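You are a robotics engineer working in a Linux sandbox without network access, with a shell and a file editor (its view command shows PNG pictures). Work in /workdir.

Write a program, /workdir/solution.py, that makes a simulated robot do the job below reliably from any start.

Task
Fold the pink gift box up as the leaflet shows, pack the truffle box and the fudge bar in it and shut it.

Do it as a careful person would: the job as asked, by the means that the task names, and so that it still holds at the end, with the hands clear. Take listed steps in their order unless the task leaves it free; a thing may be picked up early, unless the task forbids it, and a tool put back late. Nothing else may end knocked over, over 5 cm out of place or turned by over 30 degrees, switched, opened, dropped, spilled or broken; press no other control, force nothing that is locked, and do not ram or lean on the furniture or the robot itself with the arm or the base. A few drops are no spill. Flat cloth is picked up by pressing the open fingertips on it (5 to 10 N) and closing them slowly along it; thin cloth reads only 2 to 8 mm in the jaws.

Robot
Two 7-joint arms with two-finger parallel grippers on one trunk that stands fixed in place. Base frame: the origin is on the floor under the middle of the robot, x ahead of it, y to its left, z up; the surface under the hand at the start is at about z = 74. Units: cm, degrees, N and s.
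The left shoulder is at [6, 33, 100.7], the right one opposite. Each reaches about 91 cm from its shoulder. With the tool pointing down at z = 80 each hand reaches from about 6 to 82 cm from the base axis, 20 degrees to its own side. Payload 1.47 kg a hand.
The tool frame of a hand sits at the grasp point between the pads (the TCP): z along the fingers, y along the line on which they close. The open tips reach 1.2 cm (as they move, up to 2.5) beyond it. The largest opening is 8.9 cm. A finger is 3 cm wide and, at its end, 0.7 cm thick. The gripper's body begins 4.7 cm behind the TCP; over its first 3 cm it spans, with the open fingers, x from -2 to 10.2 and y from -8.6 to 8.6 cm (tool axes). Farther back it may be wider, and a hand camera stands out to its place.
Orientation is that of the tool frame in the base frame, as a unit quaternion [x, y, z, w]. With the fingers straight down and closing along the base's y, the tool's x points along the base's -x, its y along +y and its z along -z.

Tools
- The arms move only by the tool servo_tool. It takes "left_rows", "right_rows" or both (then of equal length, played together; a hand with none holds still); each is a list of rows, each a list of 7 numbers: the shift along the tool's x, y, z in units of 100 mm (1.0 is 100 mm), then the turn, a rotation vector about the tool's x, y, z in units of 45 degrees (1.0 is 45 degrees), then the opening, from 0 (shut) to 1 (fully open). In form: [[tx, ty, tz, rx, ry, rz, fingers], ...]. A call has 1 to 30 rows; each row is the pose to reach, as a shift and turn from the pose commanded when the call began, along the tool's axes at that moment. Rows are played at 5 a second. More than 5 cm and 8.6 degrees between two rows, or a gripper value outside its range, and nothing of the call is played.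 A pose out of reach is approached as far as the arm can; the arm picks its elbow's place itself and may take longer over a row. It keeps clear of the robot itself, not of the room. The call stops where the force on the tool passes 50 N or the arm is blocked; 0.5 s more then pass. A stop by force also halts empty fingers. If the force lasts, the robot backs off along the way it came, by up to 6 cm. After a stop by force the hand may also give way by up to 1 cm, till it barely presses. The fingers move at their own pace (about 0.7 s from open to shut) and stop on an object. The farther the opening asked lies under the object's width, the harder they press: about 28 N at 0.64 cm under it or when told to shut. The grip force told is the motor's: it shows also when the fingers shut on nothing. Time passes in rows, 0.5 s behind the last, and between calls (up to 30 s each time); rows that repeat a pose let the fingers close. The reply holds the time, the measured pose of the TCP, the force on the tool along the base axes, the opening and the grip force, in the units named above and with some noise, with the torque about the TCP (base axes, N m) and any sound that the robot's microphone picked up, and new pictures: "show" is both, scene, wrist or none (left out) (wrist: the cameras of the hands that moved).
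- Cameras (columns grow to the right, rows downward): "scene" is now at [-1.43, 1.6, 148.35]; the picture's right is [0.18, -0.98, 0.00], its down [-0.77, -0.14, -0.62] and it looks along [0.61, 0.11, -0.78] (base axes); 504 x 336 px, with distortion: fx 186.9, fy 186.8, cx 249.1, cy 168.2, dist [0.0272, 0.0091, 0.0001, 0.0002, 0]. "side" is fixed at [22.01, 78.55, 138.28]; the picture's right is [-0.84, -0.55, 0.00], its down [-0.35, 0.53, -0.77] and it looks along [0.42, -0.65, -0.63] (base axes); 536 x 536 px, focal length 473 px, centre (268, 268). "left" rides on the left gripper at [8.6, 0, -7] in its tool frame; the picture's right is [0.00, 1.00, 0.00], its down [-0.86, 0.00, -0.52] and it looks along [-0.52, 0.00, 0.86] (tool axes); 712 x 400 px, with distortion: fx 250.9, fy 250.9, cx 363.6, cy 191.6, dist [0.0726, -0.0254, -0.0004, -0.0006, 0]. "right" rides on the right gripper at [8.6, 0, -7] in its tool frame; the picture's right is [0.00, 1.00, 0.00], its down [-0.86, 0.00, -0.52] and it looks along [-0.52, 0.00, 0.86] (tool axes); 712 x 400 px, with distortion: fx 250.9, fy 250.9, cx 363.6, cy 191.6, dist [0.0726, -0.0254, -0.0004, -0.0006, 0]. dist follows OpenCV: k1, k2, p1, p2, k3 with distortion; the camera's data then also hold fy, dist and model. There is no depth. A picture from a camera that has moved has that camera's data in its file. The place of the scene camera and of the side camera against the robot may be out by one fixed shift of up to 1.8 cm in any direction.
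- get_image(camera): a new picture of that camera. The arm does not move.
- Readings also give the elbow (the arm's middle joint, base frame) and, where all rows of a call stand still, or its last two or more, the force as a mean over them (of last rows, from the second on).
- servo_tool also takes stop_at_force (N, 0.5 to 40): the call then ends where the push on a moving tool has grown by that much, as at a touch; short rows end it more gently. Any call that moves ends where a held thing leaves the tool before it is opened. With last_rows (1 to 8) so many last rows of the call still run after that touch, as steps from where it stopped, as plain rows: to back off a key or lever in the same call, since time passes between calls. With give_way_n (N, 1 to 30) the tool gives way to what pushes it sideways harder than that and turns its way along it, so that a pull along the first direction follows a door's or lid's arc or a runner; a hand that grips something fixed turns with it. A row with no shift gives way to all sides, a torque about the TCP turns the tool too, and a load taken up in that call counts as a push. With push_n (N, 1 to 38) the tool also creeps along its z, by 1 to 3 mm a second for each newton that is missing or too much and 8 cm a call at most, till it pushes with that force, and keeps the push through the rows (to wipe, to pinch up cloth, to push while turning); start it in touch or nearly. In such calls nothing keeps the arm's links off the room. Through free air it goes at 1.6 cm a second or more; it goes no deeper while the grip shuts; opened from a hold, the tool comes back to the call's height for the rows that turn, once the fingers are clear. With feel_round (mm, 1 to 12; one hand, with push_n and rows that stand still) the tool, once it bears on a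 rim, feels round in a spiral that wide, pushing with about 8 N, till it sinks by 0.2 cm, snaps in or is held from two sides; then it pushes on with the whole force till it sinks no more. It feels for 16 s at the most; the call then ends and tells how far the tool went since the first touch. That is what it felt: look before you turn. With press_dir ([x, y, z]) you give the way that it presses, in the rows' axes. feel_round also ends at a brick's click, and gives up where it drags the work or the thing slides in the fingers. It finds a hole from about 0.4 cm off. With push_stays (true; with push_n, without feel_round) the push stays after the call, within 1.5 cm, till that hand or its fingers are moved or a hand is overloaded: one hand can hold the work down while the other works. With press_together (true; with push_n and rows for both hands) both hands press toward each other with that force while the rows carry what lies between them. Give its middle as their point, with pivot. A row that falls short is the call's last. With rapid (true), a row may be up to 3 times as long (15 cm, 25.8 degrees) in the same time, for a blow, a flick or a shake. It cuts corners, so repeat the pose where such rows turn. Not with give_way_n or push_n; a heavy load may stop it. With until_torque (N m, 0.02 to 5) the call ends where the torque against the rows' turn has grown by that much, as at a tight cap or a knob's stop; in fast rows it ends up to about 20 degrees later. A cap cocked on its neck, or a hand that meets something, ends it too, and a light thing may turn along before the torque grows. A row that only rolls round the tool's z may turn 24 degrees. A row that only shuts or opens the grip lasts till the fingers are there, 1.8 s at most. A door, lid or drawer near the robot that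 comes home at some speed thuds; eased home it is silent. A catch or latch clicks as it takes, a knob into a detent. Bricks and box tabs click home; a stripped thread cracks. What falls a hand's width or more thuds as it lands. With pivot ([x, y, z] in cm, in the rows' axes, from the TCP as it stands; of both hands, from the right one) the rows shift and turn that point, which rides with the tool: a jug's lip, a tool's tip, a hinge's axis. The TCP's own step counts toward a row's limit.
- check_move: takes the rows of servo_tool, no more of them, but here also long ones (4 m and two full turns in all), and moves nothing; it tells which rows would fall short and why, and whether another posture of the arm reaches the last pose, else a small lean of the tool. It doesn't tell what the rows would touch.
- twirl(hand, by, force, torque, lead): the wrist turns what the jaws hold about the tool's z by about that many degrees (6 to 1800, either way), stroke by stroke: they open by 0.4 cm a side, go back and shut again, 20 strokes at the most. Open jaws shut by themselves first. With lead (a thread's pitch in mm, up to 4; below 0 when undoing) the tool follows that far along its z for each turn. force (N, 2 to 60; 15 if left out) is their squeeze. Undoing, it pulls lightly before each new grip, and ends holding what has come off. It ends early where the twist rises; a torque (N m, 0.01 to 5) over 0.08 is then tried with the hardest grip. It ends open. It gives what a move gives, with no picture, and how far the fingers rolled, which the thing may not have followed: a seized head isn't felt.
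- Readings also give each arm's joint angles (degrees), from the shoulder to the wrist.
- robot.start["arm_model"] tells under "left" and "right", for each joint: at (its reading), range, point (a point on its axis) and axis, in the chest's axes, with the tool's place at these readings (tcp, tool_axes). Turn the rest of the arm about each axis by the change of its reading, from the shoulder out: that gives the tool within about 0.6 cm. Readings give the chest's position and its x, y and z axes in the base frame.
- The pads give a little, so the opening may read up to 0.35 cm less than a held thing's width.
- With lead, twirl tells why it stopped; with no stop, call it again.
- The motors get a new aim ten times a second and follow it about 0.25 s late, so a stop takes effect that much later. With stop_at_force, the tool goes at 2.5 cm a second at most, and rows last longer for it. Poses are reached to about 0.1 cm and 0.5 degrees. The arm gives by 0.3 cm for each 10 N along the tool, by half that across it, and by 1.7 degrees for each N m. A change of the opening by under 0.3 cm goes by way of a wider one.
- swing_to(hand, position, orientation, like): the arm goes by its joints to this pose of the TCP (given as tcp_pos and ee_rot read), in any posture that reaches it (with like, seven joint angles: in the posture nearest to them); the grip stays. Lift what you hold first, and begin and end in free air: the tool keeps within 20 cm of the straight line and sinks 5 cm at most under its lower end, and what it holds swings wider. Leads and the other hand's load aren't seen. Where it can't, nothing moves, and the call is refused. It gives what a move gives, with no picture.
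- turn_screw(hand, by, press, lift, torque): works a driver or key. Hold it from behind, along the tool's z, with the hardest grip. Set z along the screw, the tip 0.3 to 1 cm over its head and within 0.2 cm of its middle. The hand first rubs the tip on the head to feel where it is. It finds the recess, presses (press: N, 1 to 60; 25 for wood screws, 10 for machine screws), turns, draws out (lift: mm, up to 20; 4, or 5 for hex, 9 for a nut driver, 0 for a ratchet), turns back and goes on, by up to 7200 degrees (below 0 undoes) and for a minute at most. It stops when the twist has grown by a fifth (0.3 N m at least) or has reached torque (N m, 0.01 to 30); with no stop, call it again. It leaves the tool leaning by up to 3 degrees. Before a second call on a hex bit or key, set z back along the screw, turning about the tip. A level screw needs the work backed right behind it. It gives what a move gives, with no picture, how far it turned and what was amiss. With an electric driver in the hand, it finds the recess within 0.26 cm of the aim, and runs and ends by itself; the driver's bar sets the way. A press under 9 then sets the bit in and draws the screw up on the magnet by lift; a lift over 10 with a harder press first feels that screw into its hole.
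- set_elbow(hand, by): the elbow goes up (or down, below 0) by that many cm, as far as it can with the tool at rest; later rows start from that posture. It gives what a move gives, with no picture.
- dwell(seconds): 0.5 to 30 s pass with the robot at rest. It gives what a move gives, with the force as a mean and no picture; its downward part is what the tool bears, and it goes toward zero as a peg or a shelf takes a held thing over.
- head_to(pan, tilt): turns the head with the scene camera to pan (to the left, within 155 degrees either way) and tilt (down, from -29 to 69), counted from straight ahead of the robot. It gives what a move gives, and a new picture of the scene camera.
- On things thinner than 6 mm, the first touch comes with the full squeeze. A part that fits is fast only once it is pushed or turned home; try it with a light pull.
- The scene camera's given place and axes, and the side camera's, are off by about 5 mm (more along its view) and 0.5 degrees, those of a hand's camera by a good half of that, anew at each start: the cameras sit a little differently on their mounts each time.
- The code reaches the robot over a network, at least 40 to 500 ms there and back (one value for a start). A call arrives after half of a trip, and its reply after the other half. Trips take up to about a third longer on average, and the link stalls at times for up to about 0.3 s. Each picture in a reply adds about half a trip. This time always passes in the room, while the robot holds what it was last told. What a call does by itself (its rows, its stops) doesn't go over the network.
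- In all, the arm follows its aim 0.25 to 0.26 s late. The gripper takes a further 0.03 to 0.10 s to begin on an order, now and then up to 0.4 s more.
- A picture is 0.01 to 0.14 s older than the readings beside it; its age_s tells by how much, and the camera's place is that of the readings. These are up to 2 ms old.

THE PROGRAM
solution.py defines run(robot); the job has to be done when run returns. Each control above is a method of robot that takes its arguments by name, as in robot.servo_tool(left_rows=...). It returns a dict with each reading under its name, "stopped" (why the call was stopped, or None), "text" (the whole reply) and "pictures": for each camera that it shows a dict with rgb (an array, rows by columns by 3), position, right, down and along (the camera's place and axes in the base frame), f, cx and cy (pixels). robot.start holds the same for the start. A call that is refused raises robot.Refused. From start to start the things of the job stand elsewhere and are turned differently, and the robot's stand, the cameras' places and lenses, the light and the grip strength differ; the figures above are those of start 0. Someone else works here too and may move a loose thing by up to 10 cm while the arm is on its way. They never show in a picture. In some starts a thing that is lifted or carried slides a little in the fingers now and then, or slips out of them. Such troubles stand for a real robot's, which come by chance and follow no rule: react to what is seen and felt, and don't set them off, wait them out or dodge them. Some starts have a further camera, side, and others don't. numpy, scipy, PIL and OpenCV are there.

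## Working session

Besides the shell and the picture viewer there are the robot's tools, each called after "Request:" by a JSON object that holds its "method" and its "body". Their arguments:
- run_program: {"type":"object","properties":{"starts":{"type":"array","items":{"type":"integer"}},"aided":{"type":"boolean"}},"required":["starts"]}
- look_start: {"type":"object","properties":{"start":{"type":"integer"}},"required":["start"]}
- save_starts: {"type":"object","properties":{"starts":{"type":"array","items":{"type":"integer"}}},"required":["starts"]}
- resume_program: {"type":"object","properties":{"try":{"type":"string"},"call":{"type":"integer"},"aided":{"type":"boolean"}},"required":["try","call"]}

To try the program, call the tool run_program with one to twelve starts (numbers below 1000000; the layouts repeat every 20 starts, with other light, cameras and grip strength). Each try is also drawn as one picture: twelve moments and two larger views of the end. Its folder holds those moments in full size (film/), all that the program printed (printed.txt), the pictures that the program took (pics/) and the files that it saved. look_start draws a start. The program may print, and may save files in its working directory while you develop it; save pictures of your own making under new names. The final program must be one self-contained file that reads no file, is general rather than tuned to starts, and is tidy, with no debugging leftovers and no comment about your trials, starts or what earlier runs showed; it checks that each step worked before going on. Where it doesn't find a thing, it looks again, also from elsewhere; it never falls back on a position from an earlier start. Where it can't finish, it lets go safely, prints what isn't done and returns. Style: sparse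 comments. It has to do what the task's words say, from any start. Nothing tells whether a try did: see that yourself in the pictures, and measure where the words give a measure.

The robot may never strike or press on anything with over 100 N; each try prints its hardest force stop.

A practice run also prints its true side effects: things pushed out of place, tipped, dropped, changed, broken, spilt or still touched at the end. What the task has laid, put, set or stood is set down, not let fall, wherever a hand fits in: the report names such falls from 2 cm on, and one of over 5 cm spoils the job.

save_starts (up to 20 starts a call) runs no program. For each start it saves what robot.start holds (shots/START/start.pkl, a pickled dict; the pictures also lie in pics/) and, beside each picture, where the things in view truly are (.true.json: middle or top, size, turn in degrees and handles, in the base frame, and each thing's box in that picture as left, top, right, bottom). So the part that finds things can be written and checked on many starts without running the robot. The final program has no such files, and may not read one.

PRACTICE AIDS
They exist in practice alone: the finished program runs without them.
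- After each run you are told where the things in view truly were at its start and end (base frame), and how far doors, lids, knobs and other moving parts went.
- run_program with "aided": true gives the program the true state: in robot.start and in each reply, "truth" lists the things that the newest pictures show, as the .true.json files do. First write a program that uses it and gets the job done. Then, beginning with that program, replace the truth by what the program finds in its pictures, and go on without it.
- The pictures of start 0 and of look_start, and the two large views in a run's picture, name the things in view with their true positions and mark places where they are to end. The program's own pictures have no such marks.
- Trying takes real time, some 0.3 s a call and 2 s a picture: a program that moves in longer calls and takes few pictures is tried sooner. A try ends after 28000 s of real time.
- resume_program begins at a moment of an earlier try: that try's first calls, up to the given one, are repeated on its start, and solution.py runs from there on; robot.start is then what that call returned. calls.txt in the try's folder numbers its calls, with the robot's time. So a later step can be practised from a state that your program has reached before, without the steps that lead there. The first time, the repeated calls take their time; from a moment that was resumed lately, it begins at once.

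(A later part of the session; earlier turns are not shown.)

```bash
cd /workdir/dev; for f in e6.py e7.py e8.py e9.py e10.py e11.py e12.py e13.py tools.py vt.py t2.py pic.py clear.py lg; do echo "#### $f"; cat $f; done; ls /workdir; ls /workdir/* | head -100
```

```text
#### e6.py


def run(robot):
    A = Arms(robot)
    B = refit(A, true_box(A), ("left", "scene"))
    h, k = "right", "left"
    RH = frame([0, -0.57, -0.82], x=[0, -1, 0])
    W = 4.5
    out = np.array([0, -1.0, 0])
    hinge = np.array([4.6, -6.65, 0])
    R0 = frame([0, 0, -1], x=-out)
    Y = R0[:, 1]
    def blade(s, z, pitch, roll, yaw, pt, w=W):
        R = rot(np.cross(Y, -out), yaw) @ rot(np.cross(Y, UP), roll) @ rot(np.cross(UP, out), pitch) @ R0
        p = hinge + out * s + UP * z + Y * pt[1] - R @ np.array([pt[0], pt[1], reach(w) - pt[2]])
        return Pose(B.at(p), B.R @ R, w)
    def mean():
        return np.round(B.R.T @ A.last.get(h + "_mean force", np.zeros(3)), 1)
    e = W / 2 + 0.7
    C1, C2 = (1.5, e, 0), (1.5, -e, 0.6)
    L = 6.3
    RH = frame([0, -0.64, -0.77], x=[0, -1, 0])
    swing(A, k, B.tip([4, 2, 22], RH))
    swing(A, h, blade(L + 8, 20, -1.5, -1.5, 4, C1))
    A.go({h: blade(L + 1.0, 0.8, -1.5, -1.5, 4, C1), k: B.tip([-2, 2, 2], frame([0, -0.64, -0.77], x=[-1, 0, 0]) @ np.eye(3) if False else RH)})
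    touch_down(A, h)
    z0 = 0.8 + A.pose(h).p[2] - blade(L + 1.0, 0.8, -1.5, -1.5, 4, C1).p[2]
    hinge[2] = z0 + 0.13
    A.go({h: blade(L + 1.0, 0.1, -1.5, -1.5, 4, C1)})
    touch_down(A, k)
    log(z0, press(A, k, 19))
    B = refit(A, B, ("left", "right"), "after press")
    def arc(a, over):
        r = np.radians(a)
        return L * np.cos(r) - over, L * np.sin(r)
    over = 0.5
    path = [blade(L + d, 0, -1.5, -1.5, 4, C1) for d in (0.3, 0, -over / 2, -over)]
    path += [blade(*arc(a, over), -1.5, -1.5 + 7.5 * a / 8, 4, C1) for a in (3, 6, 8)]
    path += [blade(*arc(8, over), 0, 6, 0, C1), blade(*arc(8, over), 0, 6, -4, C2)]
    path += [blade(*arc(a, over), b, 6, -4, C2) for a, b in ((12, 7), (16, 14), (20, 21), (25, 28))]
    A.go({h: path + [path[-1]] * 3})
    say(A, "scoop %s" % mean(), [h], [], box=B)
    if things(A.last_pic)["pink gift box front wall"]["now"] < 10:
        return
    B = refit(A, B, ("left", "right"), "after scoop")
    C3 = (1.5, 0, 1.0)
    def q(a):
        r = np.radians(a)
        return blade(*arc(a, 0.1), 30, 0, 0, C3) if a <= 60 else blade(5 * np.cos(r) + .15, 5 * np.sin(r), 30, 0, 0, (1.5, 0, 0))
    for top in (30, 40, 50, 60, 75, 90, 105, 120):
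        A.go({h: [q(a) for a in np.arange(25, top, 5)] + [q(top)] * 6})
        say(A, "to %d %s" % (top, mean()), [h], [], box=B)
        A.go({h: [q(a) for a in np.arange(top, 24, -5)] + [q(25)] * 5})
        say(A, "back %s" % mean(), [h], [], box=B)
    A.last = robot.dwell(seconds=20)
    say(A, "later", [h], [], box=B)
    A.last = robot.dwell(seconds=30)
    say(A, "later", [h, "side"], [], box=B)
    A.go({h: A.aim[h].moved([0, -5, 15]), k: A.aim[k].moved([0, 5, 15])})
#### e7.py


def run(robot):
    A = Arms(robot)
    c = Camera(robot.start["pictures"]["side"])
    z = c.R[:, 1]
    for w in (0, 8.9):
        for x in (c.R[:, 0], -c.R[:, 2]):
            R = frame(z, x=x)
            try:
                swing(A, "left", Pose(c.pos + 44 * c.R[:, 2] + 8 * z, R, w))
            except robot.Refused as e:
                log("refused", e)
                continue
            A.go({"left": [A.aim["left"].but(w=w)] * 5})
            A.look("side")
            log("photo", w, A.last["left_tcp_pos"], A.last["left_ee_rot"])
    A.go({"left": [A.aim["left"].but(w=4.5)] * 5})
    A.look("side")
    log("photo", 4.5, A.last["left_tcp_pos"], A.last["left_ee_rot"])
#### e8.py


def run(robot):
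    J = Job(robot)
    aided_table(J, 27.5)
    place_blank(J)
    if abs(J.box.yaw) > 12:
        return
    lift_flap(J, "right", "front", WALL, 75, standing(0, 0.5, leaning([0, 1], 40)))
    if J.box.angles["front"] < 20:
        return
    bend_front(J, 164)
    J.withdraw("left"), J.withdraw("right")
    lift_flap(J, "left", "back", TUCK_END - HALF_V, 72, standing(0, -0.5, leaning([0, -1], 25)), lift=1.5, over=0.4)
    if J.box.angles["back"] < 20:
        return
    bend_back(J, 159)
    J.withdraw("left"), J.withdraw("right")
    J.see("end", ("side",))
#### e9.py


def run(robot):
    J = Job(robot)
    A = J.arms
    J.see("start", ("left", "scene"))
    hold = standing(14, 0, leaning([1, 0], 40))
    J.hover("right", hold)
    J.hold_down("right", hold, 20)
    rest = J.rest
    for name, R, w in (("vertical shut", leaning([0, -1], 0), 0), ("vertical open", leaning([0, -1], 0), 8.9), ("vertical 3", leaning([0, -1], 0), 3),
                       ("lean y 3", leaning([0, -1], 3), 0), ("lean y 15", leaning([0, -1], 15), 0), ("lean x 15", leaning([-1, 0], 15, 90), 0)):
        q = touching([-6, 0, CARD], -UP, R, w)
        if name == "vertical shut":
            J.hover("left", q)
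        J.move("left", [q.moved([0, 0, 2])] * 4)
        J.hold_down("left", q, 6)
        p = J.here("left")
        o = name
        for d in ([2, 0, 0], [0, 0, 0]):
            J.move("left", [p.moved(d)], cm=0.3)
            f = A.force("left")
            J.move("left", [p.moved(d)] * 4)
            m = A.mean_force("left")
            o += " | %s %.2f" % (np.round(m, 1), np.linalg.norm(m[:2]) / m[2])
        J.let_up("left")
        J.see(o, ("left",))
    J.rest = rest
    J.let_up("right")
    J.withdraw("right")
    for name, R, w in (("free vertical", leaning([0, -1], 0), 0), ("free open", leaning([0, -1], 0), 8.9), ("free lean", leaning([0, -1], 15), 0)):
        q = touching([0, 0, CARD], -UP, R, w)
        J.move("left", [q.moved([0, 0, 2])] * 4)
        J.hold_down("left", q, 10)
        p = J.here("left")
        J.move("left", [p.moved([-4, 0, 0])], cm=0.6)
        J.move("left", [p.moved([-4, 0, 0])] * 4)
        m = A.mean_force("left")
        J.move("left", [J.here("left").moved([0, 0, 3])])
        J.see(name + " %s %.2f" % (np.round(m, 1), np.linalg.norm(m[:2]) / m[2]), ("left",))
#### e10.py


@guarded
def run(J):
    take(J, "left", "lid", -8.8, 84, back=68)
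    J.see("held")
    roll_side(J, "right", back=91, lid=J.box.angles["lid"] + 2)
    leave(J, "left")
    J.see("left")
    take(J, "right", "front", 5, 35, front=89)
    roll_side(J, "left", front=89)
    leave(J, "right")
    J.see("left")
#### e11.py


def extra(J):
    r = J.arms.last
    log("   keys", {k: v for k, v in r.items() if not k.startswith(("left_", "right_", "chest", "head", "text", "pictures", "truth"))})


@guarded
def run(J):
    for side in ("right", "left"):
        s = SIGN[side]
        q = finger_at([s * 10.15, -2, 6.8], leaning([s, 0], 25), x=-PAD_HALF)
        J.hover(side, q, 3, 3)
        J.move(side, [q.moved([0, 0, 1]), q.moved([0, 0, 0.3])] + [q.moved([0, 0, 0.3])] * 2)
        for z in (0, -0.25, -0.5, -0.8, -1.1):
            J.move(side, [q.moved([0, 0, z])] * 4)
            extra(J)
            f = J.arms.mean_force(side)
            if z == -0.5:
                log(J.arms.last["text"])
            J.see("pressed %.2f" % z, force=side)
            if f[2] > 22:
                break
        J.move(side, [q, q.moved([0, 0, 1]), q.moved([0, 0, 2])], cm=1)
        J.see("up")
        J.park(side, 3, 3)
        J.see("parked")
#### e12.py


def fold_wings(J):
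    way = wing_way(J.box)
    first = {h: on_wing(way[0], h, 3.0) for h in HANDS}
    for h, q in first.items():
        J.move(h, [q.moved(-8 * q.R[:, 2] + [4 * SIGN[h], 0, 0]), q.moved(-5 * q.R[:, 2])])
    J.see("over wings", ("scene",))

    def both(boxes, w, **options):
        if not J.arms.go({h: [J.box.pose(on_wing(b, h, w)) for b in boxes] for h in HANDS}, **options):
            raise Stop("held up")

    def state(tag):
        J.see(tag, ("left", "right", "scene"))
        log("     ", [(round(J.arms.last[h + "_gripper_width"], 2), np.round(J.box.R.T @ J.arms.mean_force(h), 1).tolist()) for h in HANDS])

    both(way[:1] * 2, 3.0, cm=2)
    both(way[:1] * 4, 0)
    box = J.box
    state("gripped")
    for part in (way[:7], way[7:14], way[14:19], way[19:]):
        J.box = box
        both(part + part[-1:] * 2, 0)
        state("wings")
    J.box = box
    both(way[-1:] * 4, 2.2)
    state("opened")
    J.box = box
    J.arms.go({h: J.arms.aim[h].moved(-6 * J.arms.aim[h].R[:, 2]) for h in HANDS}, cm=2)
    state("out")
    for h in HANDS:
        J.move(h, J.here(h).moved([10 * SIGN[h], 0, 4]))
        J.park(h, 0, 0)
    state("parked")


@guarded
def run(J):
    J.see("carried", ("left", "right", "scene"))
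    items = [J.T[n] for n in ("truffle box", "fudge bar")]
    for t, u in zip(items, (-3.1, 3.1)):
        hand = pack(J, np.array([*t["centre"][:2], t["foot_top_z"][0]]), t["yaw"], u)
        J.park(hand, 6, 0)
        J.see("packed")
        log([(np.round(J.box.local(J.T[n]["centre"]), 1), J.T[n]["yaw"], J.T[n]["tilt"]) for n in ("truffle box", "fudge bar") if n in J.T])
    fold_wings(J)
#### e13.py


def state(J, tag, cams=("left", "right", "scene")):
    box = J.box
    J.see(tag, cams)
    seen, J.box = J.box, box
    log("     ", " ".join("%s=%.0f" % (SHORT[k], seen.angles[k]) for k in ("front", "back", "lid", "tuck", "left wing", "right wing")),
        [(round(J.arms.last[h + "_gripper_width"], 2), np.round(J.box.R.T @ J.arms.mean_force(h), 1).tolist()) for h in HANDS],
        [np.round(J.arms.joints(h)[4:]).astype(int).tolist() for h in HANDS])


@guarded
def run(J):
    box = J.box = J.box.folded(lid=44, back=90, tuck=0)
    state(J, "start")
    hold = on_lid(box, "left")
    n = box.crease("lid").along(box.angles["lid"] - 90)
    J.move("left", [J.here("left").but(w=2.4)] + off_wing(J.here("left"), "left") + [hold.moved([0, 1, 7]), hold.moved(1.5 * n)])
    J.move("left", [hold] * 3, cm=0.6)
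    state(J, "on lid")
    J.move("right", [J.here("right").but(w=2.4)] + off_wing(J.here("right"), "right"))
    state(J, "right off")
    grip = on_tuck(box, "right", 4.0)
    J.move("right", [grip.moved([9, 0, 0]), grip.moved([4, 0, 0]), grip, grip, grip.but(w=0), grip.but(w=0)])
    state(J, "tuck gripped")
    for a, b in ((0, 45), (45, 92)):
        path = [on_tuck(box.folded(tuck=t), "right") for t in steps(a, b)]
        J.move("right", path + path[-1:] * 2)
        state(J, "tuck")
    path = [on_tuck(box.folded(tuck=t), "right") for t in steps(92, 56)]
    J.move("right", path + [path[-1].but(w=2.4)] * 2 + [path[-1].but(w=2.4).moved([8, 0, 0]), beside("right", 0)])
    state(J, "tuck left")
    path = [on_lid(box.folded(lid=a), "left") for a in steps(44, 56, 4)]
    J.move("left", path + path[-1:] * 2)
    state(J, "lid 56")
    box = box.folded(lid=56)
    first = at_tuck(box.folded(tuck=36))
    path = [at_tuck(box.folded(tuck=t)) for t in steps(36, 112)]
    J.move("right", [first.moved([8, -5, 4]), first.moved([0, -3, 3])] + path + path[-1:] * 2, cm=3.5)
    state(J, "tuck in")
    for way in ([(59, 112), (62, 112), (64, 112)], [(66, 111), (68, 109), (70, 107)]):
        way = [box.folded(lid=a, tuck=t) for a, t in way + way[-1:] * 2]
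        J.arms.go({"left": [box.pose(on_lid(b, "left")) for b in way], "right": [box.pose(at_tuck(b)) for b in way]})
        state(J, "entering")
    q = J.here("right")
    J.move("right", [q.moved([0, -1.5, 0.5]), q.moved([0, -4, 2]), q.moved([10, -5, 6]), beside("right", 0)], cm=3)
    J.park("right", 0, 0)
    state(J, "entered")
    for a, b in ((70, 82), (82, 88), (88, 91), (91, 94)):
        path = [on_lid(box.folded(lid=a), "left") for a in steps(a, b, 3)]
        J.move("left", path + path[-1:] * 3)
        state(J, "shutting")
        if J.arms.mean_force("left")[2] > 22:
            break
    q = J.here("left")
    J.move("left", [q.moved([0, 0, z]) for z in (0.3, 0.6, 1, 2, 4, 8)] + [beside("left", 0)])
    J.park("left", 0, 0)
    state(J, "end")
    J.arms.robot.dwell(seconds=20)
    state(J, "later")
#### tools.py
import json,pickle,glob,os,sys
sys.path.insert(0,'/workdir/dev')
from base import *
def load_cam(png):
    d=json.load(open(png[:-4]+'.json')); d['rgb']=cv2.imread(png)[:,:,::-1].copy(); return Camera(d)
def truth(s):
    T={}
    for f in glob.glob(f'/workdir/shots/{s}/pics/*.true.json'):
        for t in json.load(open(f))['things']: T[t['name']]=t
    return T
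def start(s): return pickle.load(open(f'/workdir/shots/{s}/start.pkl','rb'))
def save(name,rgb,scale=1):
    if scale!=1: rgb=cv2.resize(rgb,None,fx=scale,fy=scale,interpolation=cv2.INTER_CUBIC if scale>1 else cv2.INTER_AREA)
    cv2.imwrite('/workdir/pics/'+name,rgb[:,:,::-1])
def ortho(cam,o,ex,ey,w,h,res):
    u,v=np.meshgrid(np.arange(0,w,res),np.arange(0,h,res))
    P=np.array(o)+u[...,None]*np.array(ex)+v[...,None]*np.array(ey)
    uv=cam.project(P).astype(np.float32)
    return cv2.remap(cam.rgb,uv[...,0],uv[...,1],cv2.INTER_CUBIC)
def montage(ims,cols):
    h=max(i.shape[0] for i in ims); w=max(i.shape[1] for i in ims)
    rows=(len(ims)+cols-1)//cols
    W=np.zeros((h*rows,w*cols,3),np.uint8)
    for k,i in enumerate(ims): W[(k//cols)*h:(k//cols)*h+i.shape[0],(k%cols)*w:(k%cols)*w+i.shape[1]]=i
    return W
#### vt.py
from tools import *
from clear import load
import time
ns=load('base.py','kin.py','motion.py','geom.py','eyes.py'); globals().update(ns)
np.set_printoptions(precision=2,suppress=True,linewidth=200)
def view_of(png,mount=np.zeros(6)):
    d=json.load(open(png[:-4]+'.json')); d['rgb']=cv2.imread(png)[:,:,::-1].copy(); return View(png[:-4].split('_')[-1],d,mount)
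def draw(v,box,k=2,span=2.5):
    im=cv2.resize(v.rgb,None,fx=k,fy=k,interpolation=cv2.INTER_CUBIC); R,t=placed(box)
    panel,P,n,f,s=find_edges(v,R,t,span)
    for p,ff,ss in zip(v.project(P),f,s):
        cv2.circle(im,tuple(np.round((p+.5)*k-.5).astype(int).tolist()),1,(0,255,0) if ss>.4 and abs(ff)<1 else (255,255,0) if ss>.4 else (0,0,255),-1)
    return im
def show(b): return '%s %.1f '%(b.o,b.yaw)+' '.join('%s=%.0f'%(''.join(w[0] for w in k.split()) if ' ' in k else k,a) for k,a in b.angles.items())
#### t2.py
from vt import *
P='/workdir/runs/024_start7/pics/'
V=[view_of(P+'243_left.png'),view_of(P+'244_right.png')]
b=Box(47,27,74,-90,{'front':85,'back':60,'left outer':45,'right outer':45,'left front ear':87,'right front ear':87,'left back ear':72,'right back ear':72})
t=time.time(); f=fit(V,b,{k:10 for k in list(b.angles)+['lid']}); print(show(f),support(V,f),time.time()-t)
t=time.time(); print(show(search(V,Box(52,20,74,-80,b.angles),12,21,1.5)),time.time()-t)
for n,lo,hi in (('left back ear',-10,100),('left outer',0,90),('front',20,100)):
    t=time.time(); print(n,scan(V,f.folded(**{n:20}),n,lo,hi).angles[n],time.time()-t)
save('a.png',montage([draw(v,f) for v in V],1))
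#### pic.py
import sys,glob,re
from tools import *
def pictures(tag):
    run=sorted(glob.glob('/workdir/runs/%s*'%tag))[-1]
    calls=[(int(l.split()[0]),float(l.split()[1])) for l in open(run+'/calls.txt') if l.split()[0].isdigit() and ('get_image' in l or 'head_to' in l)]
    fs=sorted(glob.glob(run+'/pics/*.png'),key=lambda f:int(os.path.basename(f).split('_')[0]))
    return [(t,n,f) for (n,t),f in zip(calls[::-1],fs[::-1])][::-1]
if __name__=='__main__':
    P=pictures(sys.argv[1]); ims=[]
    for spec in sys.argv[3:]:
        t,cam,*crop=spec.split(':')
        tt,n,f=min([p for p in P if p[2].endswith(cam+'.png')],key=lambda p:abs(p[0]-float(t)))
        im=cv2.imread(f)[:,:,::-1]
        if crop:
            x0,y0,x1,y1=map(int,crop[0].split(',')); im=im[y0:y1,x0:x1]
        print(os.path.basename(f),tt,'call',n); ims.append(im)
    save('a.png',montage(ims,2),float(sys.argv[2]))
#### clear.py
"""offline: hand vs panels clearance, and IK along paths"""
import pickle,sys
def load(*files):
    ns={}
    exec("\n".join(open('/workdir/dev/'+f).read() for f in files),ns)
    return ns
import numpy as np, cv2
def boxpts(x,y,z,step=0.45):
    ax=[np.linspace(a,b,max(2,int(abs(b-a)/step)+2)) for a,b in (x,y,z)]
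    g=np.stack(np.meshgrid(*ax,indexing='ij'),-1)
    m=np.zeros(g.shape[:3],bool); m[[0,-1]]=True; m[:,[0,-1]]=True; m[:,:,[0,-1]]=True
    return g[m]
def hand_parts(w):
    r=float(np.interp(w,[0,2,4,6,7.5,8.9],[2.55,2.53,2.42,2.1,1.75,1.25]))
    P={}
    Y=np.interp(w,[0,4.5,8.9],[5.2,7.3,8.7]); Z=np.interp(w,[0,4.5,8.9],[-3.8,-5.2,-7])
    for s,n in ((1,'+'),(-1,'-')):
        P['pad'+n]=np.r_[boxpts((-1.55,1.55),(w/2,w/2+.7),(r-4.2,r)),boxpts((-1.1,1.1),(w/2+.7,w/2+1.35),(r-4.2,r-1))]*[1,s,1]
        line=[(w/2+1.35,r-4.2),(w/2+2.0,r-5.2),(Y,Z),(Y,Z-1.2),(5.2,-8.5)]; inner=[(w/2+.2,r-4.2),(max(w/2-2,.3),-4.7)]
        L=np.concatenate([np.linspace(a,b,7) for l in (line,inner) for a,b in zip(l,l[1:])])
        P['link'+n]=np.array([(x,s*y,z) for x in (-1.4,0,1.4) for y,z in L])
    P['body']=np.r_[boxpts((-2.6,2.6),(-5.2,5.2),(-9,-4.7),.9),boxpts((-3.6,3.6),(-5.2,5.2),(-15.5,-9),1.2),boxpts((-5.8,-3.4),(-2,2),(-12.2,-8.3),1)]
    P['cam']=np.r_[boxpts((7.4,11),(-1.4,1.4),(-10,-6.7),.8),np.linspace((3.7,0,-12),(8,0,-9.5),6)]
    a=np.linspace(0,6.28,16)
    P['wrist']=np.array([(rr*np.cos(t),rr*np.sin(t),z) for z,rr in ((-16,4),(-19,4),(-22,5),(-26,5.5),(-30,5.5)) for t in a])
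    return P
def poly_dist(pts,poly):
    poly=np.array(poly,float); a=poly; b=np.roll(poly,-1,0); d=b-a
    t=np.clip(((pts[:,None]-a)*d).sum(-1)/(d*d).sum(-1),0,1)
    dist=np.linalg.norm(pts[:,None]-a-t[...,None]*d,axis=-1).min(1)
    y=pts[:,1:2]; cross=((a[:,1]>y)!=(b[:,1]>y))&(pts[:,0:1]<a[:,0]+(y-a[:,1])*d[:,0]/np.where(d[:,1]==0,1e-9,d[:,1]))
    return np.where(cross.sum(1)%2==1,-dist,dist)
def clearance(ns,box,pose,skip=()):
    out={}
    for part,P in hand_parts(pose.w).items():
        W=pose.p+P@pose.R.T
        out[part,'table']=W[:,2].min()
        for name,(_,_,_,shape) in ns['PANELS'].items():
            if name in skip: continue
            R,t=box.placing(name); q=(W-t)@R
            dz=np.abs(q[:,2]-.15)-.15
            near=dz<2
            if not near.any(): continue
            d=poly_dist(q[near,:2],shape)
            out[part,name]=np.hypot(np.maximum(d,0),np.maximum(dz[near],0)).min()
    return out
def report(ns,items,limit=0.8,skip=()):
    """items: (tag, box, pose)"""
    for tag,box,pose in items:
        c=clearance(ns,box,pose,skip)
        print(tag,'w%.1f'%pose.w,' '.join('%s/%s:%.1f'%(a,''.join(x[0] for x in b.split()) if ' ' in b else b,v) for (a,b),v in sorted(c.items(),key=lambda k:k[1]) if v<limit))
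START=pickle.load(open('/workdir/shots/7/start.pkl','rb'))
def ik(ns,hand,box,path):
    ch=ns['Chain'](START,hand); q,m,c=ch.posture(box.pose(path[0])); Q=[q];M=[m]
    for p in path[1:]:
        q,m,c=ch.solve(box.pose(p),q,15); Q.append(q);M.append(m)
    Q=np.degrees(Q)
    return 'miss %.1f  lo %s hi %s'%(max(M),np.round(Q.min(0)).astype(int).tolist(),np.round(Q.max(0)).astype(int).tolist())
def between(a,b):
    from scipy.spatial import cKDTree
    A,B=[p.p+np.concatenate(list(hand_parts(p.w).values()))@p.R.T for p in (a,b)]
    return cKDTree(A).query(B)[0].min()
def sweep(ns,tag,box,poses,hand=None,other=None):
    dense=[a.towards(c,s) for a,c in zip(poses,poses[1:]) for s in np.linspace(0,1,6)]
    print(tag,[ (lambda m:'%.1f %s'%(m[1],'/'.join(m[0])))(min((min(clearance(ns,box,q).items(),key=lambda k:k[1]) for q in dense[6*i:6*i+6]),key=lambda k:k[1])) for i in range(len(poses)-1)])
    if other: print('   between %.1f'%min(between(q,other) for q in dense))
    if hand: print('  ',ik(ns,hand,box,dense))
#### lg
#!/bin/bash
cd /workdir/runs; n=${1:-1}; for d in $(ls -d */ | tail -$n); do echo "== $d"; sed -E 's/ e\[[^]]*\] a[0-9.]+//g' ${d}log.txt | cut -c1-${2:-220}; done
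backup
dev
geom.py
pics
runs
shots
solution.py
start0
summ.py
/workdir/geom.py
/workdir/solution.py
/workdir/summ.py

/workdir/backup:
dev_038.tgz

/workdir/dev:
aid.py
base.py
box.py
build.sh
clear.py
e1.py
e10.py
e11.py
e12.py
e13.py
e14.py
e15.py
e2.py
e3.py
e4.py
e5.py
e6.py
e7.py
e8.py
e9.py
eyes.py
geom.py
hold.py
kin.py
lg
lid.py
motion.py
pack.py
pic.py
sides.py
t1.py
t2.py
table.py
tools.py
vt.py
walls.py
work.py

/workdir/pics:
a.png
all_scene.png
all_side.png
blank0.png
fing.png
hand.png
leaf.png
ortho_all.png

/workdir/runs:
002_start12
003_start7
004_start7
005_start12
006_start7
007_start7
008_start7
009_start7
010_start7
011_start7
012_start7
013_start7
014_start7
015_start7
016_start12
017_start0
018_start7
019_start7
020_start7
021_start7
022_start7
023_start7
024_start7
025_start7
026_start7
027_start7
028_start7
029_start7
030_start7
031_start7
032_start7
033_start7
034_start7
035_start7
036_start7
037_start7
038_start7

/workdir/shots:
0
1
10
```

View /workdir/pics/all_scene.png

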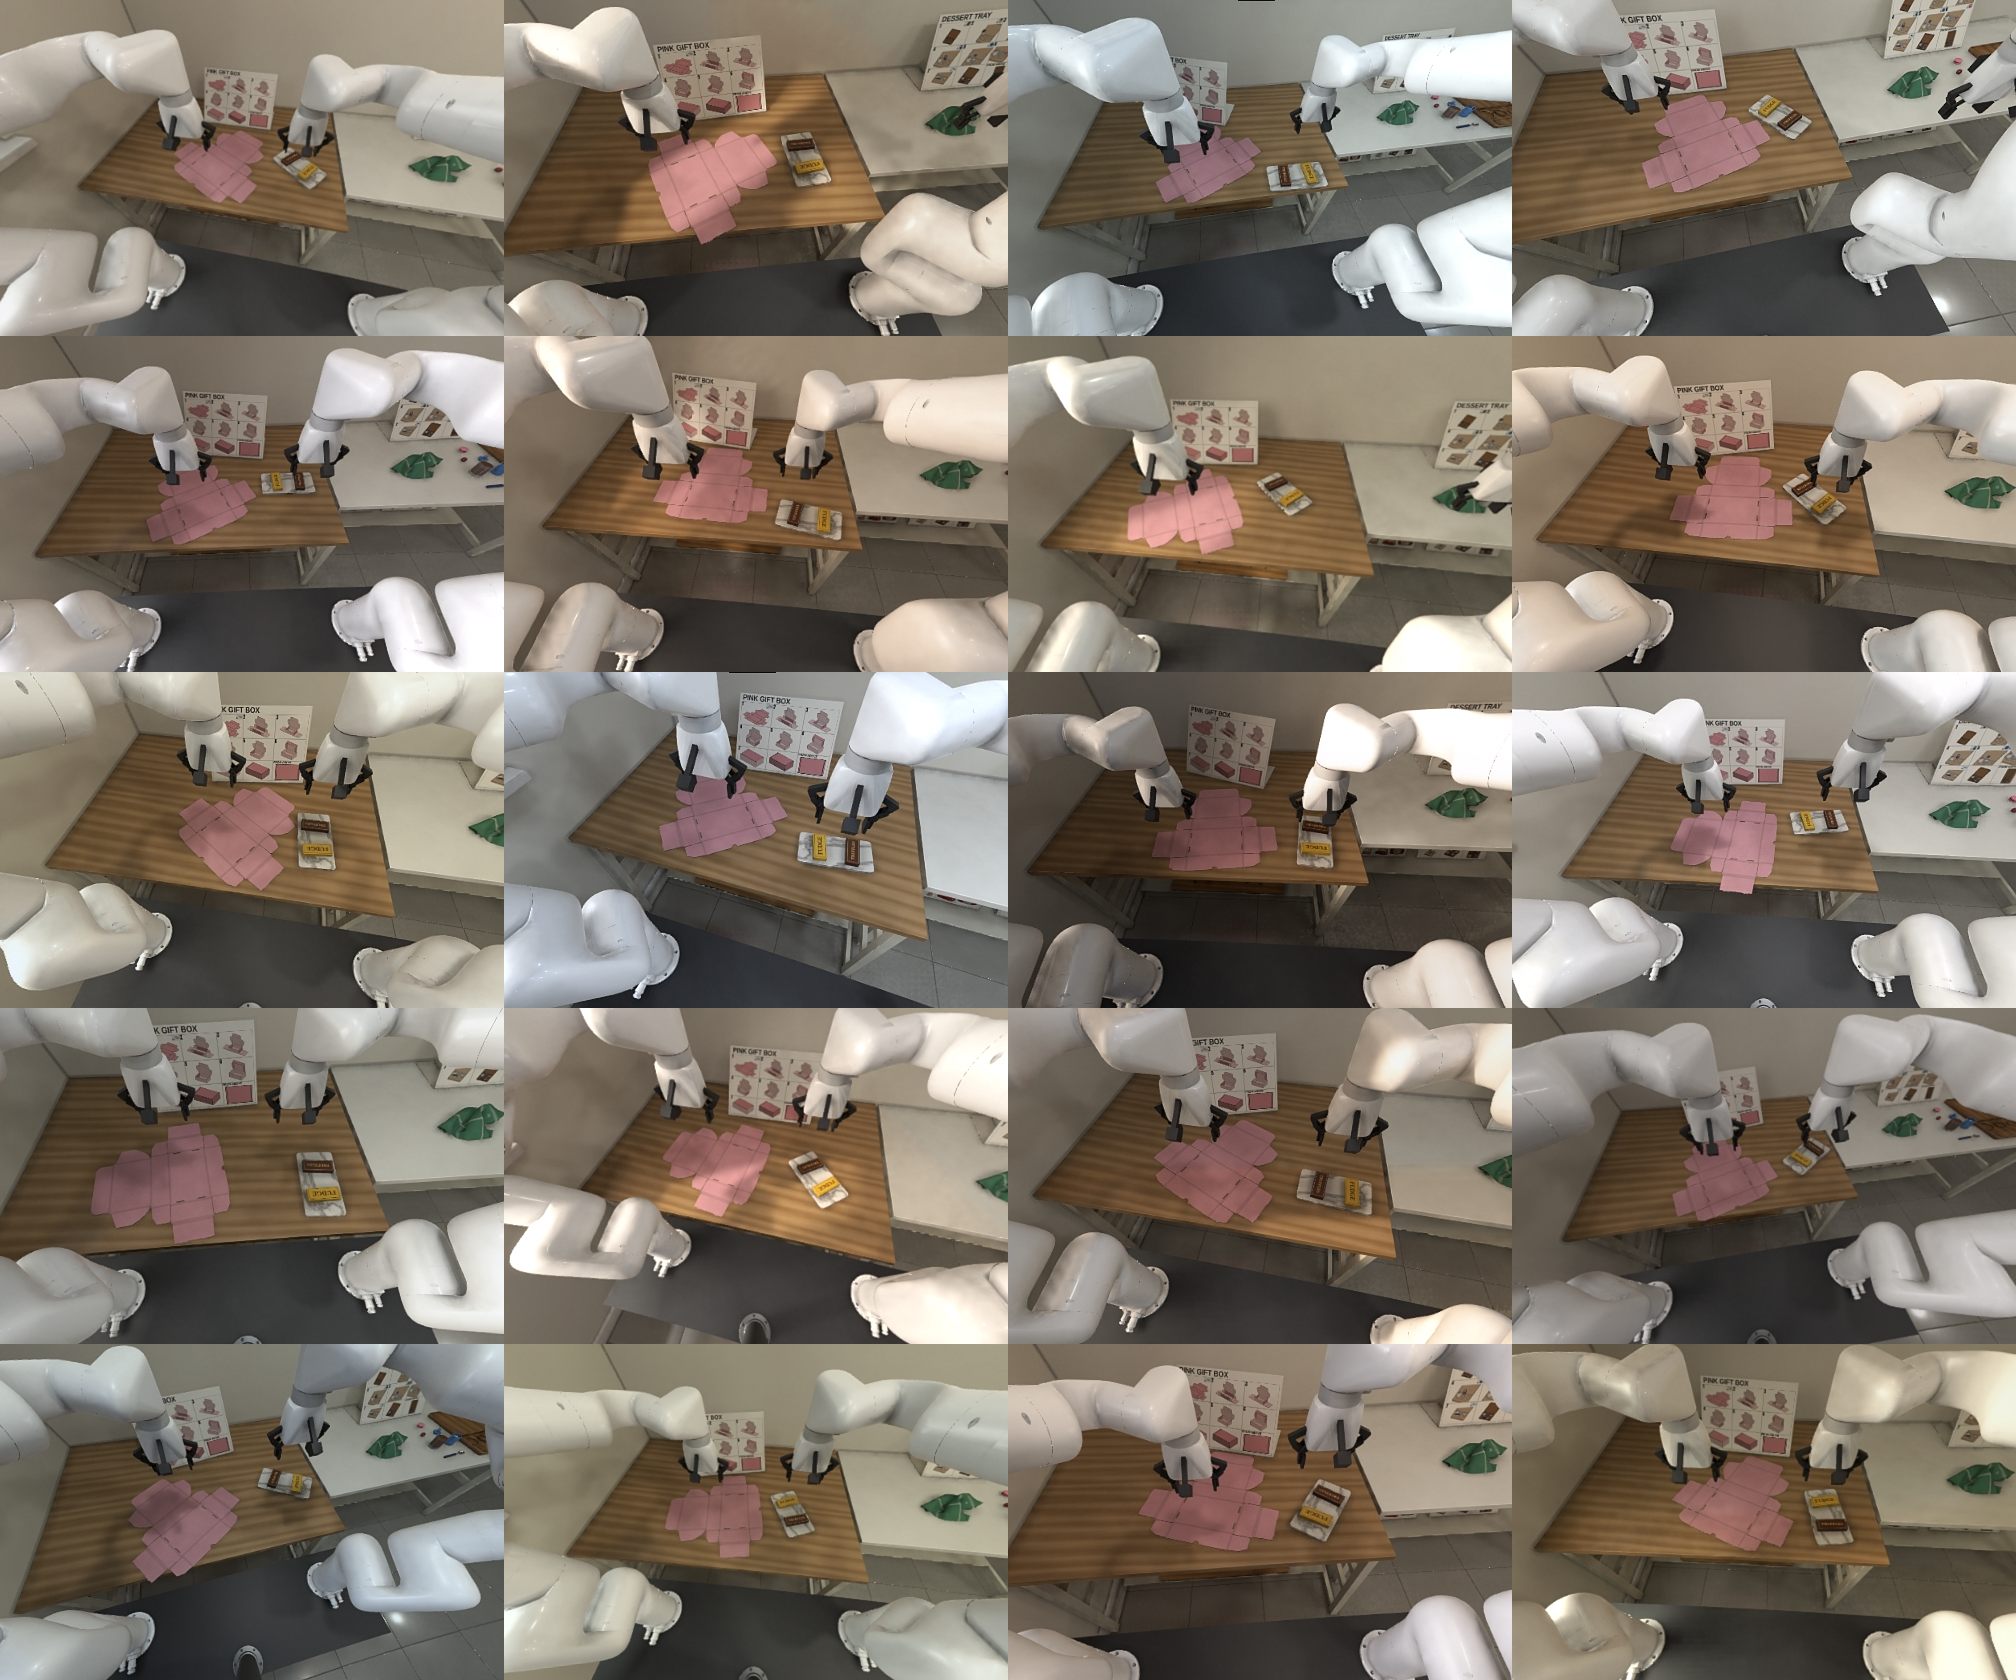

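```bash
cd /workdir; for r in 020 024 027 029; do echo == $r; cat runs/${r}_start7/log.txt | cut -c1-200; done; ls runs/038_start7; cat shots/7/pics/*scene.true.json | head -c 2500
```

```text
== 020
start [t=0] 
drag 8.1 ((-13.5, 9.6), (13.5, -9.6)) [48. 16. 74.] 0
press {'left': [1.1, -0.5, 6.8], 'right': [1.1, 0.5, 6.5]}
slid {'left': [1.0, 4.6, 10.1], 'right': [-3.1, -0.5, 8.7]}
slid [t=24]  moved [-0.6, 1.0] 57.4
[49.1 17.8 74. ] -29.1
drag 3.5 ((0, 28.5), (0, -9.5)) [52. 16. 74.] 0
press {'left': [2.2, 0.6, 6.1], 'right': [0.3, -1.0, 7.6]}
slid {'left': [3.5, -0.1, 8.3], 'right': [-2.9, 0.4, 8.0]}
slid [t=45]  moved [1.6, -0.2] 14.9
[50.5 16.8 74. ] -14.2
drag 3.5 ((0, 28.5), (0, -9.5)) [52. 16. 74.] 0
press {'left': [1.1, 0.1, 5.9], 'right': [0.6, 0.5, 6.8]}
slid {'left': [3.6, 0.5, 7.1], 'right': [-3.5, 0.1, 7.9]}
slid [t=63]  moved [0.8, -0.2] 6.9
[51.1 16.5 74. ] -7.2
press {'left': [1.7, -0.8, 15.7]}
held [t=75] 
scooped [t=82] front=68 moved [-0.1, 0.4] -0.8 f[0.1, -5.0, 0.2]
lifted front [t=86] front=33
press {'left': [1.4, -1.5, 13.6]}
held [t=92] 
bent [t=98] front=145 Lfe=-22 Rfe=-22 moved [0.4, 1.8] 3.8 f[-1.6, -8.2, 8.3]
front [t=102] front=77 Lfe=-7 Rfe=-7 moved [0.2, 0.7] 2.6
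press {'right': [1.7, 1.2, 16.5]}
held [t=115] 
scooped [t=125] back=62 lid=12 tuck=4 f[0.4, 1.0, 0.2]
lifted back [t=130] back=24
press {'right': [1.8, -0.6, 14.8]}
held [t=138] 
bent [t=147] front=74 back=144 Lbe=-14 lid=22 moved [-0.1, -1.6] -3.8 f[-5.3, 7.8, 15.6]
   ! {'left': 23.2} stopped in row 3 (left hand): the held thing left the tool; the commanded pose is now the measured one
back [t=152] front=73 back=76 Lbe=-3 Rbe=-3 lid=10 moved [0.0, -1.6] -3.3
end [t=156] 
== 024
start [t=86] front=33
press {'left': [2.9, -2.7, 15.6]}
held [t=94] 
bent [t=100] front=158 Lfe=-68 Rfe=-68 moved [0.0, 0.2] 0.4 f[-4.2, -9.9, 20.1]
front [t=104] front=82 Lfe=-32 Rfe=-32
parked [t=110] 
press {'right': [0.5, 1.1, 18.1]}
held [t=123] 
scooped [t=133] back=62 lid=12 tuck=4 moved [-0.0, -0.2] 0.0 f[-0.4, 0.8, -0.0]
lifted back [t=138] back=24 lid=0 tuck=1
press {'right': [2.0, 3.8, 13.4]}
held [t=149] 
bent [t=158] back=136 lid=8 Lbe=-2 Rbe=-2 moved [-0.0, -0.2] -0.5 f[-0.0, 2.7, 1.5]
back [t=162] back=66 lid=1 Lbe=-1 Rbe=-1
A [t=168] 
took right 0.27 [-0.9 -0.5  4. ]
carried [t=188]  moved [-0.2, 0.1] 0.2
took left 0.26 [0.5 0.  1.9]
ear bent [t=201] back=62 Rbe=134 moved [-0.1, 0.1] 0.1 f[0.7, -0.0, 0.3]
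right back ear [t=206] back=60 Rbe=71
ear bent [t=215] Rfe=164 f[0.2, 0.7, 0.1]
right front ear [t=219] Rfe=87
left [t=223] 
took right 0.27 [-0.1  0.   0.3]
ear bent [t=238] Lbe=135 moved [0.2, 0.1] -0.3 tilt 1 f[-0.7, -0.1, 0.2]
left back ear [t=243] back=58 Lbe=73 tilt 1
ear bent [t=252] Lfe=163 tilt 1 f[-0.3, 0.8, 0.1]
left front ear [t=256] Lfe=87 tilt 1
raised [t=269] Lo=90 Lt=7 Lfe=90 Lbe=90 Li=6 moved [0.2, 0.0] -0.2 tilt 1 f[-0.7, 0.3, 0.3]
left side [t=273] Lo=45 Lt=1 Lfe=87 Lbe=73 Li=1 tilt 1
left [t=278] 
took left 0.32 [ 0.4 -0.5  3.3]
raised [t=294] Ro=90 Rt=8 Rfe=90 Rbe=92 Ri=7 f[0.9, 0.3, 0.3]
   reposture right [-66.  29. 101. 138.  41.  24. -96.]
right side [t=303] Ro=45 Rt=1 Rfe=87 Rbe=71 Ri=1
left [t=309]  moved [0.1, 0.2] 0.1
took left 0.35 [0.1 0.4 1.5]
held [t=317] back=65 lid=2 moved [-0.1, -0.2] 0.1
lifted [t=322] Ro=91 Rt=8 Rfe=92 Rbe=92 Ri=7 moved [-0.2, -0.1] -0.8 f[1.5, -0.2, -0.2]
rolling 9 [t=330] lid=7 Lbe=84 Rt=6 Rfe=90 Rbe=90 Ri=5 moved [-0.2, -0.4] -0.5 f[0.7, -0.2, -0.1]
rolling 12 [t=332] Rt=29 Lw=2 Ri=13 moved [-0.2, -0.3] -1.6 f[1.2, 0.4, 1.9]
rolling 15 [t=334] front=83 Rt=59 Ri=16 f[1.3, -0.0, 1.8]
rolling 18 [t=336] Rt=75 Ri=21 f[5.9, -1.4, 5.5]
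   ! {'right': 0.1} stopped in row 5 (right hand): the held thing left the tool; the commanded pose is now the measured one
rolling 21 [t=340] front=85 back=89 Rt=94 Ri=24 moved [-0.1, 0.1] 0.4 f[5.3, -2.3, 4.5]
rolling 24 [t=342] Rt=98 Ri=42 moved [-0.2, 0.1] -0.1 f[5.5, -1.2, 7.3]
rolling 27 [t=344] Ri=61 f[5.6, 2.5, 9.9]
pinched 2.00 [t=347] Rt=95 Ri=66 moved [0.1, -0.4] -1.0 f[2.6, 6.9, 19.4]
   reposture right [  -7.   22.   28.  114. -120.  -46.   64.]
right rolled [t=359] Lo=40 Rt=56 Lw=1 Ri=36 moved [0.4, 0.3] 1.7
left [t=363] lid=1 Lbe=73 Ro=50 Rfe=87 Rbe=71 moved [-0.6, -0.5] 6.7
took right 3.02 [-4.3 -2.  18.2]
lifted [t=376] front=84 back=85 Lo=85 Lt=3 Lfe=89 Lbe=89 Ro=90 Rfe=90 Rbe=153 Li=2 Ri=45 moved [1.6, -0.2] 0.1 f[-0.6, 0.3, -0.1]
rolling 9 [t=382] front=83 Lo=83 moved [1.9, 0.1] -0.9 f[-0.7, -0.1, -0.0]
rolling 12 [t=384] Lo=90 Lt=29 Lfe=90 Lbe=90 Li=14 f[-1.6, -0.4, 2.2]
rolling 15 [t=386] Lt=60 f[-1.8, 0.5, 2.4]
rolling 18 [t=389] Lt=66 Li=33 f[-3.0, 1.2, 3.4]
rolling 21 [t=391] Lt=71 Li=51 f[-1.1, 0.3, 2.4]
   ! {'left': 0.2} stopped in row 5 (left hand): the held thing left the tool; the commanded pose is now the measured one
rolling 24 [t=394] Li=73 moved [0.2, 0.0] 0.2 f[-2.4, 1.9, 2.9]
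rolling 27 [t=396] Lt=72 Li=95 f[-4.4, 1.6, 3.7]
pinched 0.98 [t=404] Lt=70 Li=110 moved [0.0, -0.2] 0.6 f[-6.9, 7.2, 5.4]
   ! {'left': 10.4} left hand out of reach, approached as far as the arm can: row 9 (row 9: joint 2, 7 at its end (1 is at the shoulder); short by 0.6 cm and 3.0 degrees)
STOP the left hand was held up
== 027
start [t=422] Lo=90 Lt=76 Li=104 Lfe=90 Lbe=90 Lw=1 Ro=90 Rt=78 Ri=102 Rfe=90 Rbe=90 moved [-0.6, -0.8] -0.8
   keys {'stopped': None, 't': 428.6, "right joints allow a turn about the tool's z of": [260.0, -170.0]}
pressed 0.00 [t=429] front=89 back=84 f[-0.1, -0.0, 0.2]
   ! {'right': 0.2} heard: click, click
   keys {'stopped': None, 't': 430.3, "right joints allow a turn about the tool's z of": [260.0, -170.0], 'heard': 'click, click'}
pressed -0.25 [t=430] Rt=80 Ri=99 f[0.5, -0.6, 2.6]
   keys {'stopped': None, 't': 432.0, "right joints allow a turn about the tool's z of": [260.0, -170.0]}
t: 432.0
left_tcp_pos: [42.21, 53.49, 95.97]
left_ee_rot: [0.637, -0.635, 0.309, 0.31]
left_wrist_force: [0.4, 0.0, -0.3]
left_mean force: [0.13, -0.09, -0.16]
left_moment: [0.0, -0.05, -0.02]
left_gripper_width: 8.89
left_finger_force: 0.0
left_joint angles: [-52.1, 19.2, 4.0, 101.2, 31.2, 100.9, -143.5]
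left_elbow: [14.98, 44.2, 126.59]
right_tcp_pos: [44.1, 17.71, 82.89]
right_ee_rot: [0.696, 0.684, 0.156, -0.152]
right_wrist_force: [-0.4, -0.4, 0.1]
right_mean force: [0.31, 0.06, 0.38]
right_moment: [0.0, 0.02, -0.01]
right_gripper_width: 0.0
right_finger_force: 22.4
right_joint angles: [47.4, 30.4, 3.6, 106.1, 31.2, 26.9, -64.8]
right_elbow: [18.87, -18.28, 123.38]
right joints allow a turn about the tool's z of: [260.0, -170.0]
chest position: [0.01, 0.01, 100.71]
chest axes: [[1.0, 0.0, 0.0], [0.0, 1.0, 0.0], [0.0, 0.0, 1.0]]
head pan, tilt: [6.5, 53.7]
pressed -0.50 [t=432]  moved [0.4, -0.1] 0.8 f[-0.1, 0.3, 0.4]
   keys {'stopped': None, 't': 433.7, "right joints allow a turn about the tool's z of": [260.0, -170.0]}
pressed -0.80 [t=434]  moved [0.4, -0.1] 0.5 f[-0.2, 0.2, -0.1]
   keys {'stopped': None, 't': 435.4, "right joints allow a turn about the tool's z of": [260.0, -170.0]}
pressed -1.10 [t=435]  moved [0.6, -0.1] 0.8 f[-0.1, 0.1, -0.1]
up [t=437] 
parked [t=439] 
   keys {'stopped': None, 't': 444.1, "left joints allow a turn about the tool's z of": [40.0, -300.0]}
pressed 0.00 [t=444]  f[-0.3, -0.1, 0.1]
   keys {'stopped': None, 't': 445.8, "left joints allow a turn about the tool's z of": [40.0, -300.0]}
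pressed -0.25 [t=446] Lt=77 Li=102 f[0.1, 0.2, -0.0]
   keys {'stopped': None, 't': 447.5, "left joints allow a turn about the tool's z of": [40.0, -300.0]}
t: 447.5
left_tcp_pos: [43.74, 36.04, 83.41]
left_ee_rot: [0.699, -0.681, 0.158, 0.152]
left_wrist_force: [-0.3, -0.3, 2.3]
left_mean force: [-0.04, -0.25, 2.32]
left_moment: [-0.01, 0.0, -0.01]
left_gripper_width: 0.0
left_finger_force: 22.5
left_joint angles: [-33.0, 0.8, 17.0, 141.2, 32.6, 49.5, -128.6]
left_elbow: [11.3, 34.52, 129.95]
right_tcp_pos: [42.21, 0.3, 95.72]
right_ee_rot: [0.636, 0.634, 0.311, -0.311]
right_wrist_force: [0.6, 0.1, 0.0]
right_mean force: [0.17, 0.08, 0.16]
right_moment: [-0.05, 0.04, 0.0]
right_gripper_width: 8.89
right_finger_force: 0.1
right_joint angles: [25.9, -5.3, 2.4, 136.9, 73.5, 46.6, -115.1]
right_elbow: [8.09, -31.81, 130.22]
left joints allow a turn about the tool's z of: [40.0, -300.0]
chest position: [0.01, 0.01, 100.71]
chest axes: [[1.0, 0.0, 0.0], [0.0, 1.0, 0.0], [0.0, 0.0, 1.0]]
head pan, tilt: [6.5, 53.7]
pressed -0.50 [t=448] Lt=79 Li=100 f[0.2, -0.0, 2.3]
   ! {'left': 0.4} heard: click, click
   keys {'stopped': None, 't': 449.2, "left joints allow a turn about the tool's z of": [40.0, -300.0], 'heard': 'click, click'}
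pressed -0.80 [t=449] Lt=80 Li=99 tilt 1 f[1.5, -1.1, 8.9]
   keys {'stopped': None, 't': 450.9, "left joints allow a turn about the tool's z of": [40.0, -300.0]}
pressed -1.10 [t=451]  tilt 1 f[1.9, -3.6, 15.8]
up [t=453] 
parked [t=455] 
== 029
start [t=472] back=85 Lt=82 Lfe=90 Lw=1 Ro=90 Rt=80 Ri=99 Rfe=90 Rbe=90 moved [0.0, -0.1] -0.5
carried [t=472] 
pack right [ 61.5 -10.9  78.2]
width 4.43 [ 0.04  0.16 -0.12]
set [-0.01 -0.02  0.01] [ 0.2  1.  -0.1]
   reposture right [ 34.  -9.   1. 136. -30.  33.  58.]
packed [t=502] 
[(array([-3. ,  0.3,  1.2]), 179.0, 0), (array([36.9,  2.4,  2.1]), 138.0, 0)]
pack right [ 54.4 -19.3  78.2]
width 4.39 [-0.05  0.03  0.19]
set [0.05 0.04 0.01] [ 0.5  0.8 -0.1]
   reposture right [ 46.  -9. -11. 136. -33.  34.  60.]
packed [t=529]  moved [-0.0, 0.0] 0.5
[(array([-3.3,  0.3,  1.2]), 178.0, 0), (array([3.1, 0.2, 1.2]), -1.0, 0)]
over wings [t=533] Lo=90 Li=98 Lbe=90
gripped [t=536] front=88 Lw=-0
      [(0.25, [-0.1, 0.1, -0.0]), (0.25, [0.1, -0.1, 0.3])]
wings [t=539] Lw=46 Rw=46 moved [0.2, 0.0] -0.0
      [(0.25, [-1.8, -0.0, -0.3]), (0.25, [2.1, -0.4, 0.2])]
wings [t=542] Lw=100 Rw=98 moved [-0.1, 0.0] -0.8
      [(0.25, [-0.6, 0.0, -0.0]), (0.25, [1.0, -0.1, -0.8])]
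wings [t=545] front=88 back=89 lid=18 Lw=99 Rw=98 moved [-0.1, 0.1] -0.5
      [(0.25, [-1.5, 0.5, -1.1]), (0.25, [0.7, 0.1, 1.6])]
wings [t=549] front=88 back=91 lid=42 Lw=100 Rw=98 moved [-0.0, 0.4] -0.5
      [(0.25, [-0.5, -0.3, -0.1]), (0.33, [-0.5, 0.1, 3.6])]
opened [t=551] front=88 back=91 lid=24 Lw=85 Rw=83 moved [-0.1, 0.4] -0.5
      [(2.19, [-0.7, 0.3, 0.3]), (2.21, [0.4, 0.2, 0.6])]
out [t=554] front=88 Lw=70 Rw=71 moved [-0.1, 0.1] -0.5
      [(2.19, [-0.4, 0.1, 0.6]), (2.21, [0.0, -0.2, 0.2])]
   ! {'left': 2.0} left hand out of reach, approached as far as the arm can: row 3 (row 3: the arm would meet the robot's body; short by 2.0 cm and 0.0 degrees)
STOP the left hand was held up
calls.txt
film
film.png
log.txt
pics
printed.txt
solution.py
{"time_s": 0.0, "things": [{"name": "pink gift box", "centre": [48.2, 17.1, 74.1], "size": [21.6, 13.3, 0.3], "yaw": -87.0, "tilt": 0, "foot_top_z": [74.0, 74.3], "box": [191, 159, 248, 190]}, {"name": "truffle box", "centre": [61.8, -11.3, 76.1], "size": [10.5, 4.4, 1.8], "yaw": 131.0, "tilt": 0, "foot_top_z": [75.2, 77.0], "box": [279, 142, 305, 161]}, {"name": "pink gift box inside", "top": [48.6, 17.2, 74.3], "size": [17.2, 10.6], "yaw": -87.0}, {"name": "fudge bar", "centre": [54.0, -19.0, 76.1], "size": [10.5, 4.4, 1.8], "yaw": 138.0, "tilt": 0, "foot_top_z": [75.2, 77.0], "box": [299, 156, 324, 179]}, {"name": "pink gift box left front ear", "centre": [37.7, 30.0, 74.1], "handles": [[38.0, 32.5, 74.1]], "moves": "turns", "axis": [1.0, 0.06, 0.0], "pivot": [37.7, 27.0, 74.1], "now": -0.0, "shut_open": [90.0, 0.0], "box": [172, 187, 191, 201]}, {"name": "pink gift box left outer wall", "centre": [47.4, 31.1, 74.1], "moves": "turns", "axis": [1.0, 0.06, 0.0], "pivot": [47.6, 28.0, 74.1], "now": 0.0, "shut_open": [90.0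, 0.0], "box": [174, 159, 197, 187]}, {"name": "pink gift box right inner wall", "centre": [49.5, -3.7, 74.1], "handles": [[49.6, -6.1, 74.1]], "moves": "turns", "axis": [-1.0, -0.06, 0.0], "pivot": [49.3, -0.6, 74.1], "now": 0.0, "shut_open": [90.0, 0.0], "box": [264, 163, 281, 190]}, {"name": "pink gift box left wall top", "centre": [47.2, 34.6, 74.1], "moves": "turns", "axis": [1.0, 0.06, 0.0], "pivot": [47.2, 34.2, 74.1], "now": 0.0, "shut_open": [90.0, 0.0], "box": [173, 159, 182, 186]}, {"name": "marble slab", "centre": [57.9, -15.2, 74.6], "size": [13.0, 25.0, 1.2], "yaw": 135.0, "tilt": 0, "foot_top_z": [74.0, 75.2], "box": [271, 138, 334, 190]}, {"name": "pink gift box front wall", "centre": [38.4, 16.6, 74.1], "moves": "turns", "axis": [-0.06, 1.0, 0.0], "pivot": [41.6, 16.7, 74.1], "now": 0.0, "shut_open": [90.0, 0.0], "box": [187, 187, 246, 204]}, {"name": "pink gift box left inner wall", "centre": [47.0, 38.0, 74.1], "handles": [[46.8, 40.3, 74.1]], "moves": "turns", "axis": [1.0, 0.06, 0.0], "pivot": [47.1, 34.9, 74.1], "now": 0.0, "shut_open": [90.0, 0.0], "box": [158, 159, 180, 185]}, {"name": "pink gift box right wall top", "centre": [49.3, -0.3, 74.1], "moves": "turns", "axis": [-1.0, -0.06, 0.0], "pivot": [49.2, 0.0, 74.1], "now": 0.0, "shut_open": [90.0, 0.0], "box": [263, 163, 265, 190]}, {"name": "pink gift box left back ear", "centre": [57.1, 31.2, 74.1], "handles": [[56.5, 33.6, 74.1]], "moves": "turns", "axis": [1.
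```

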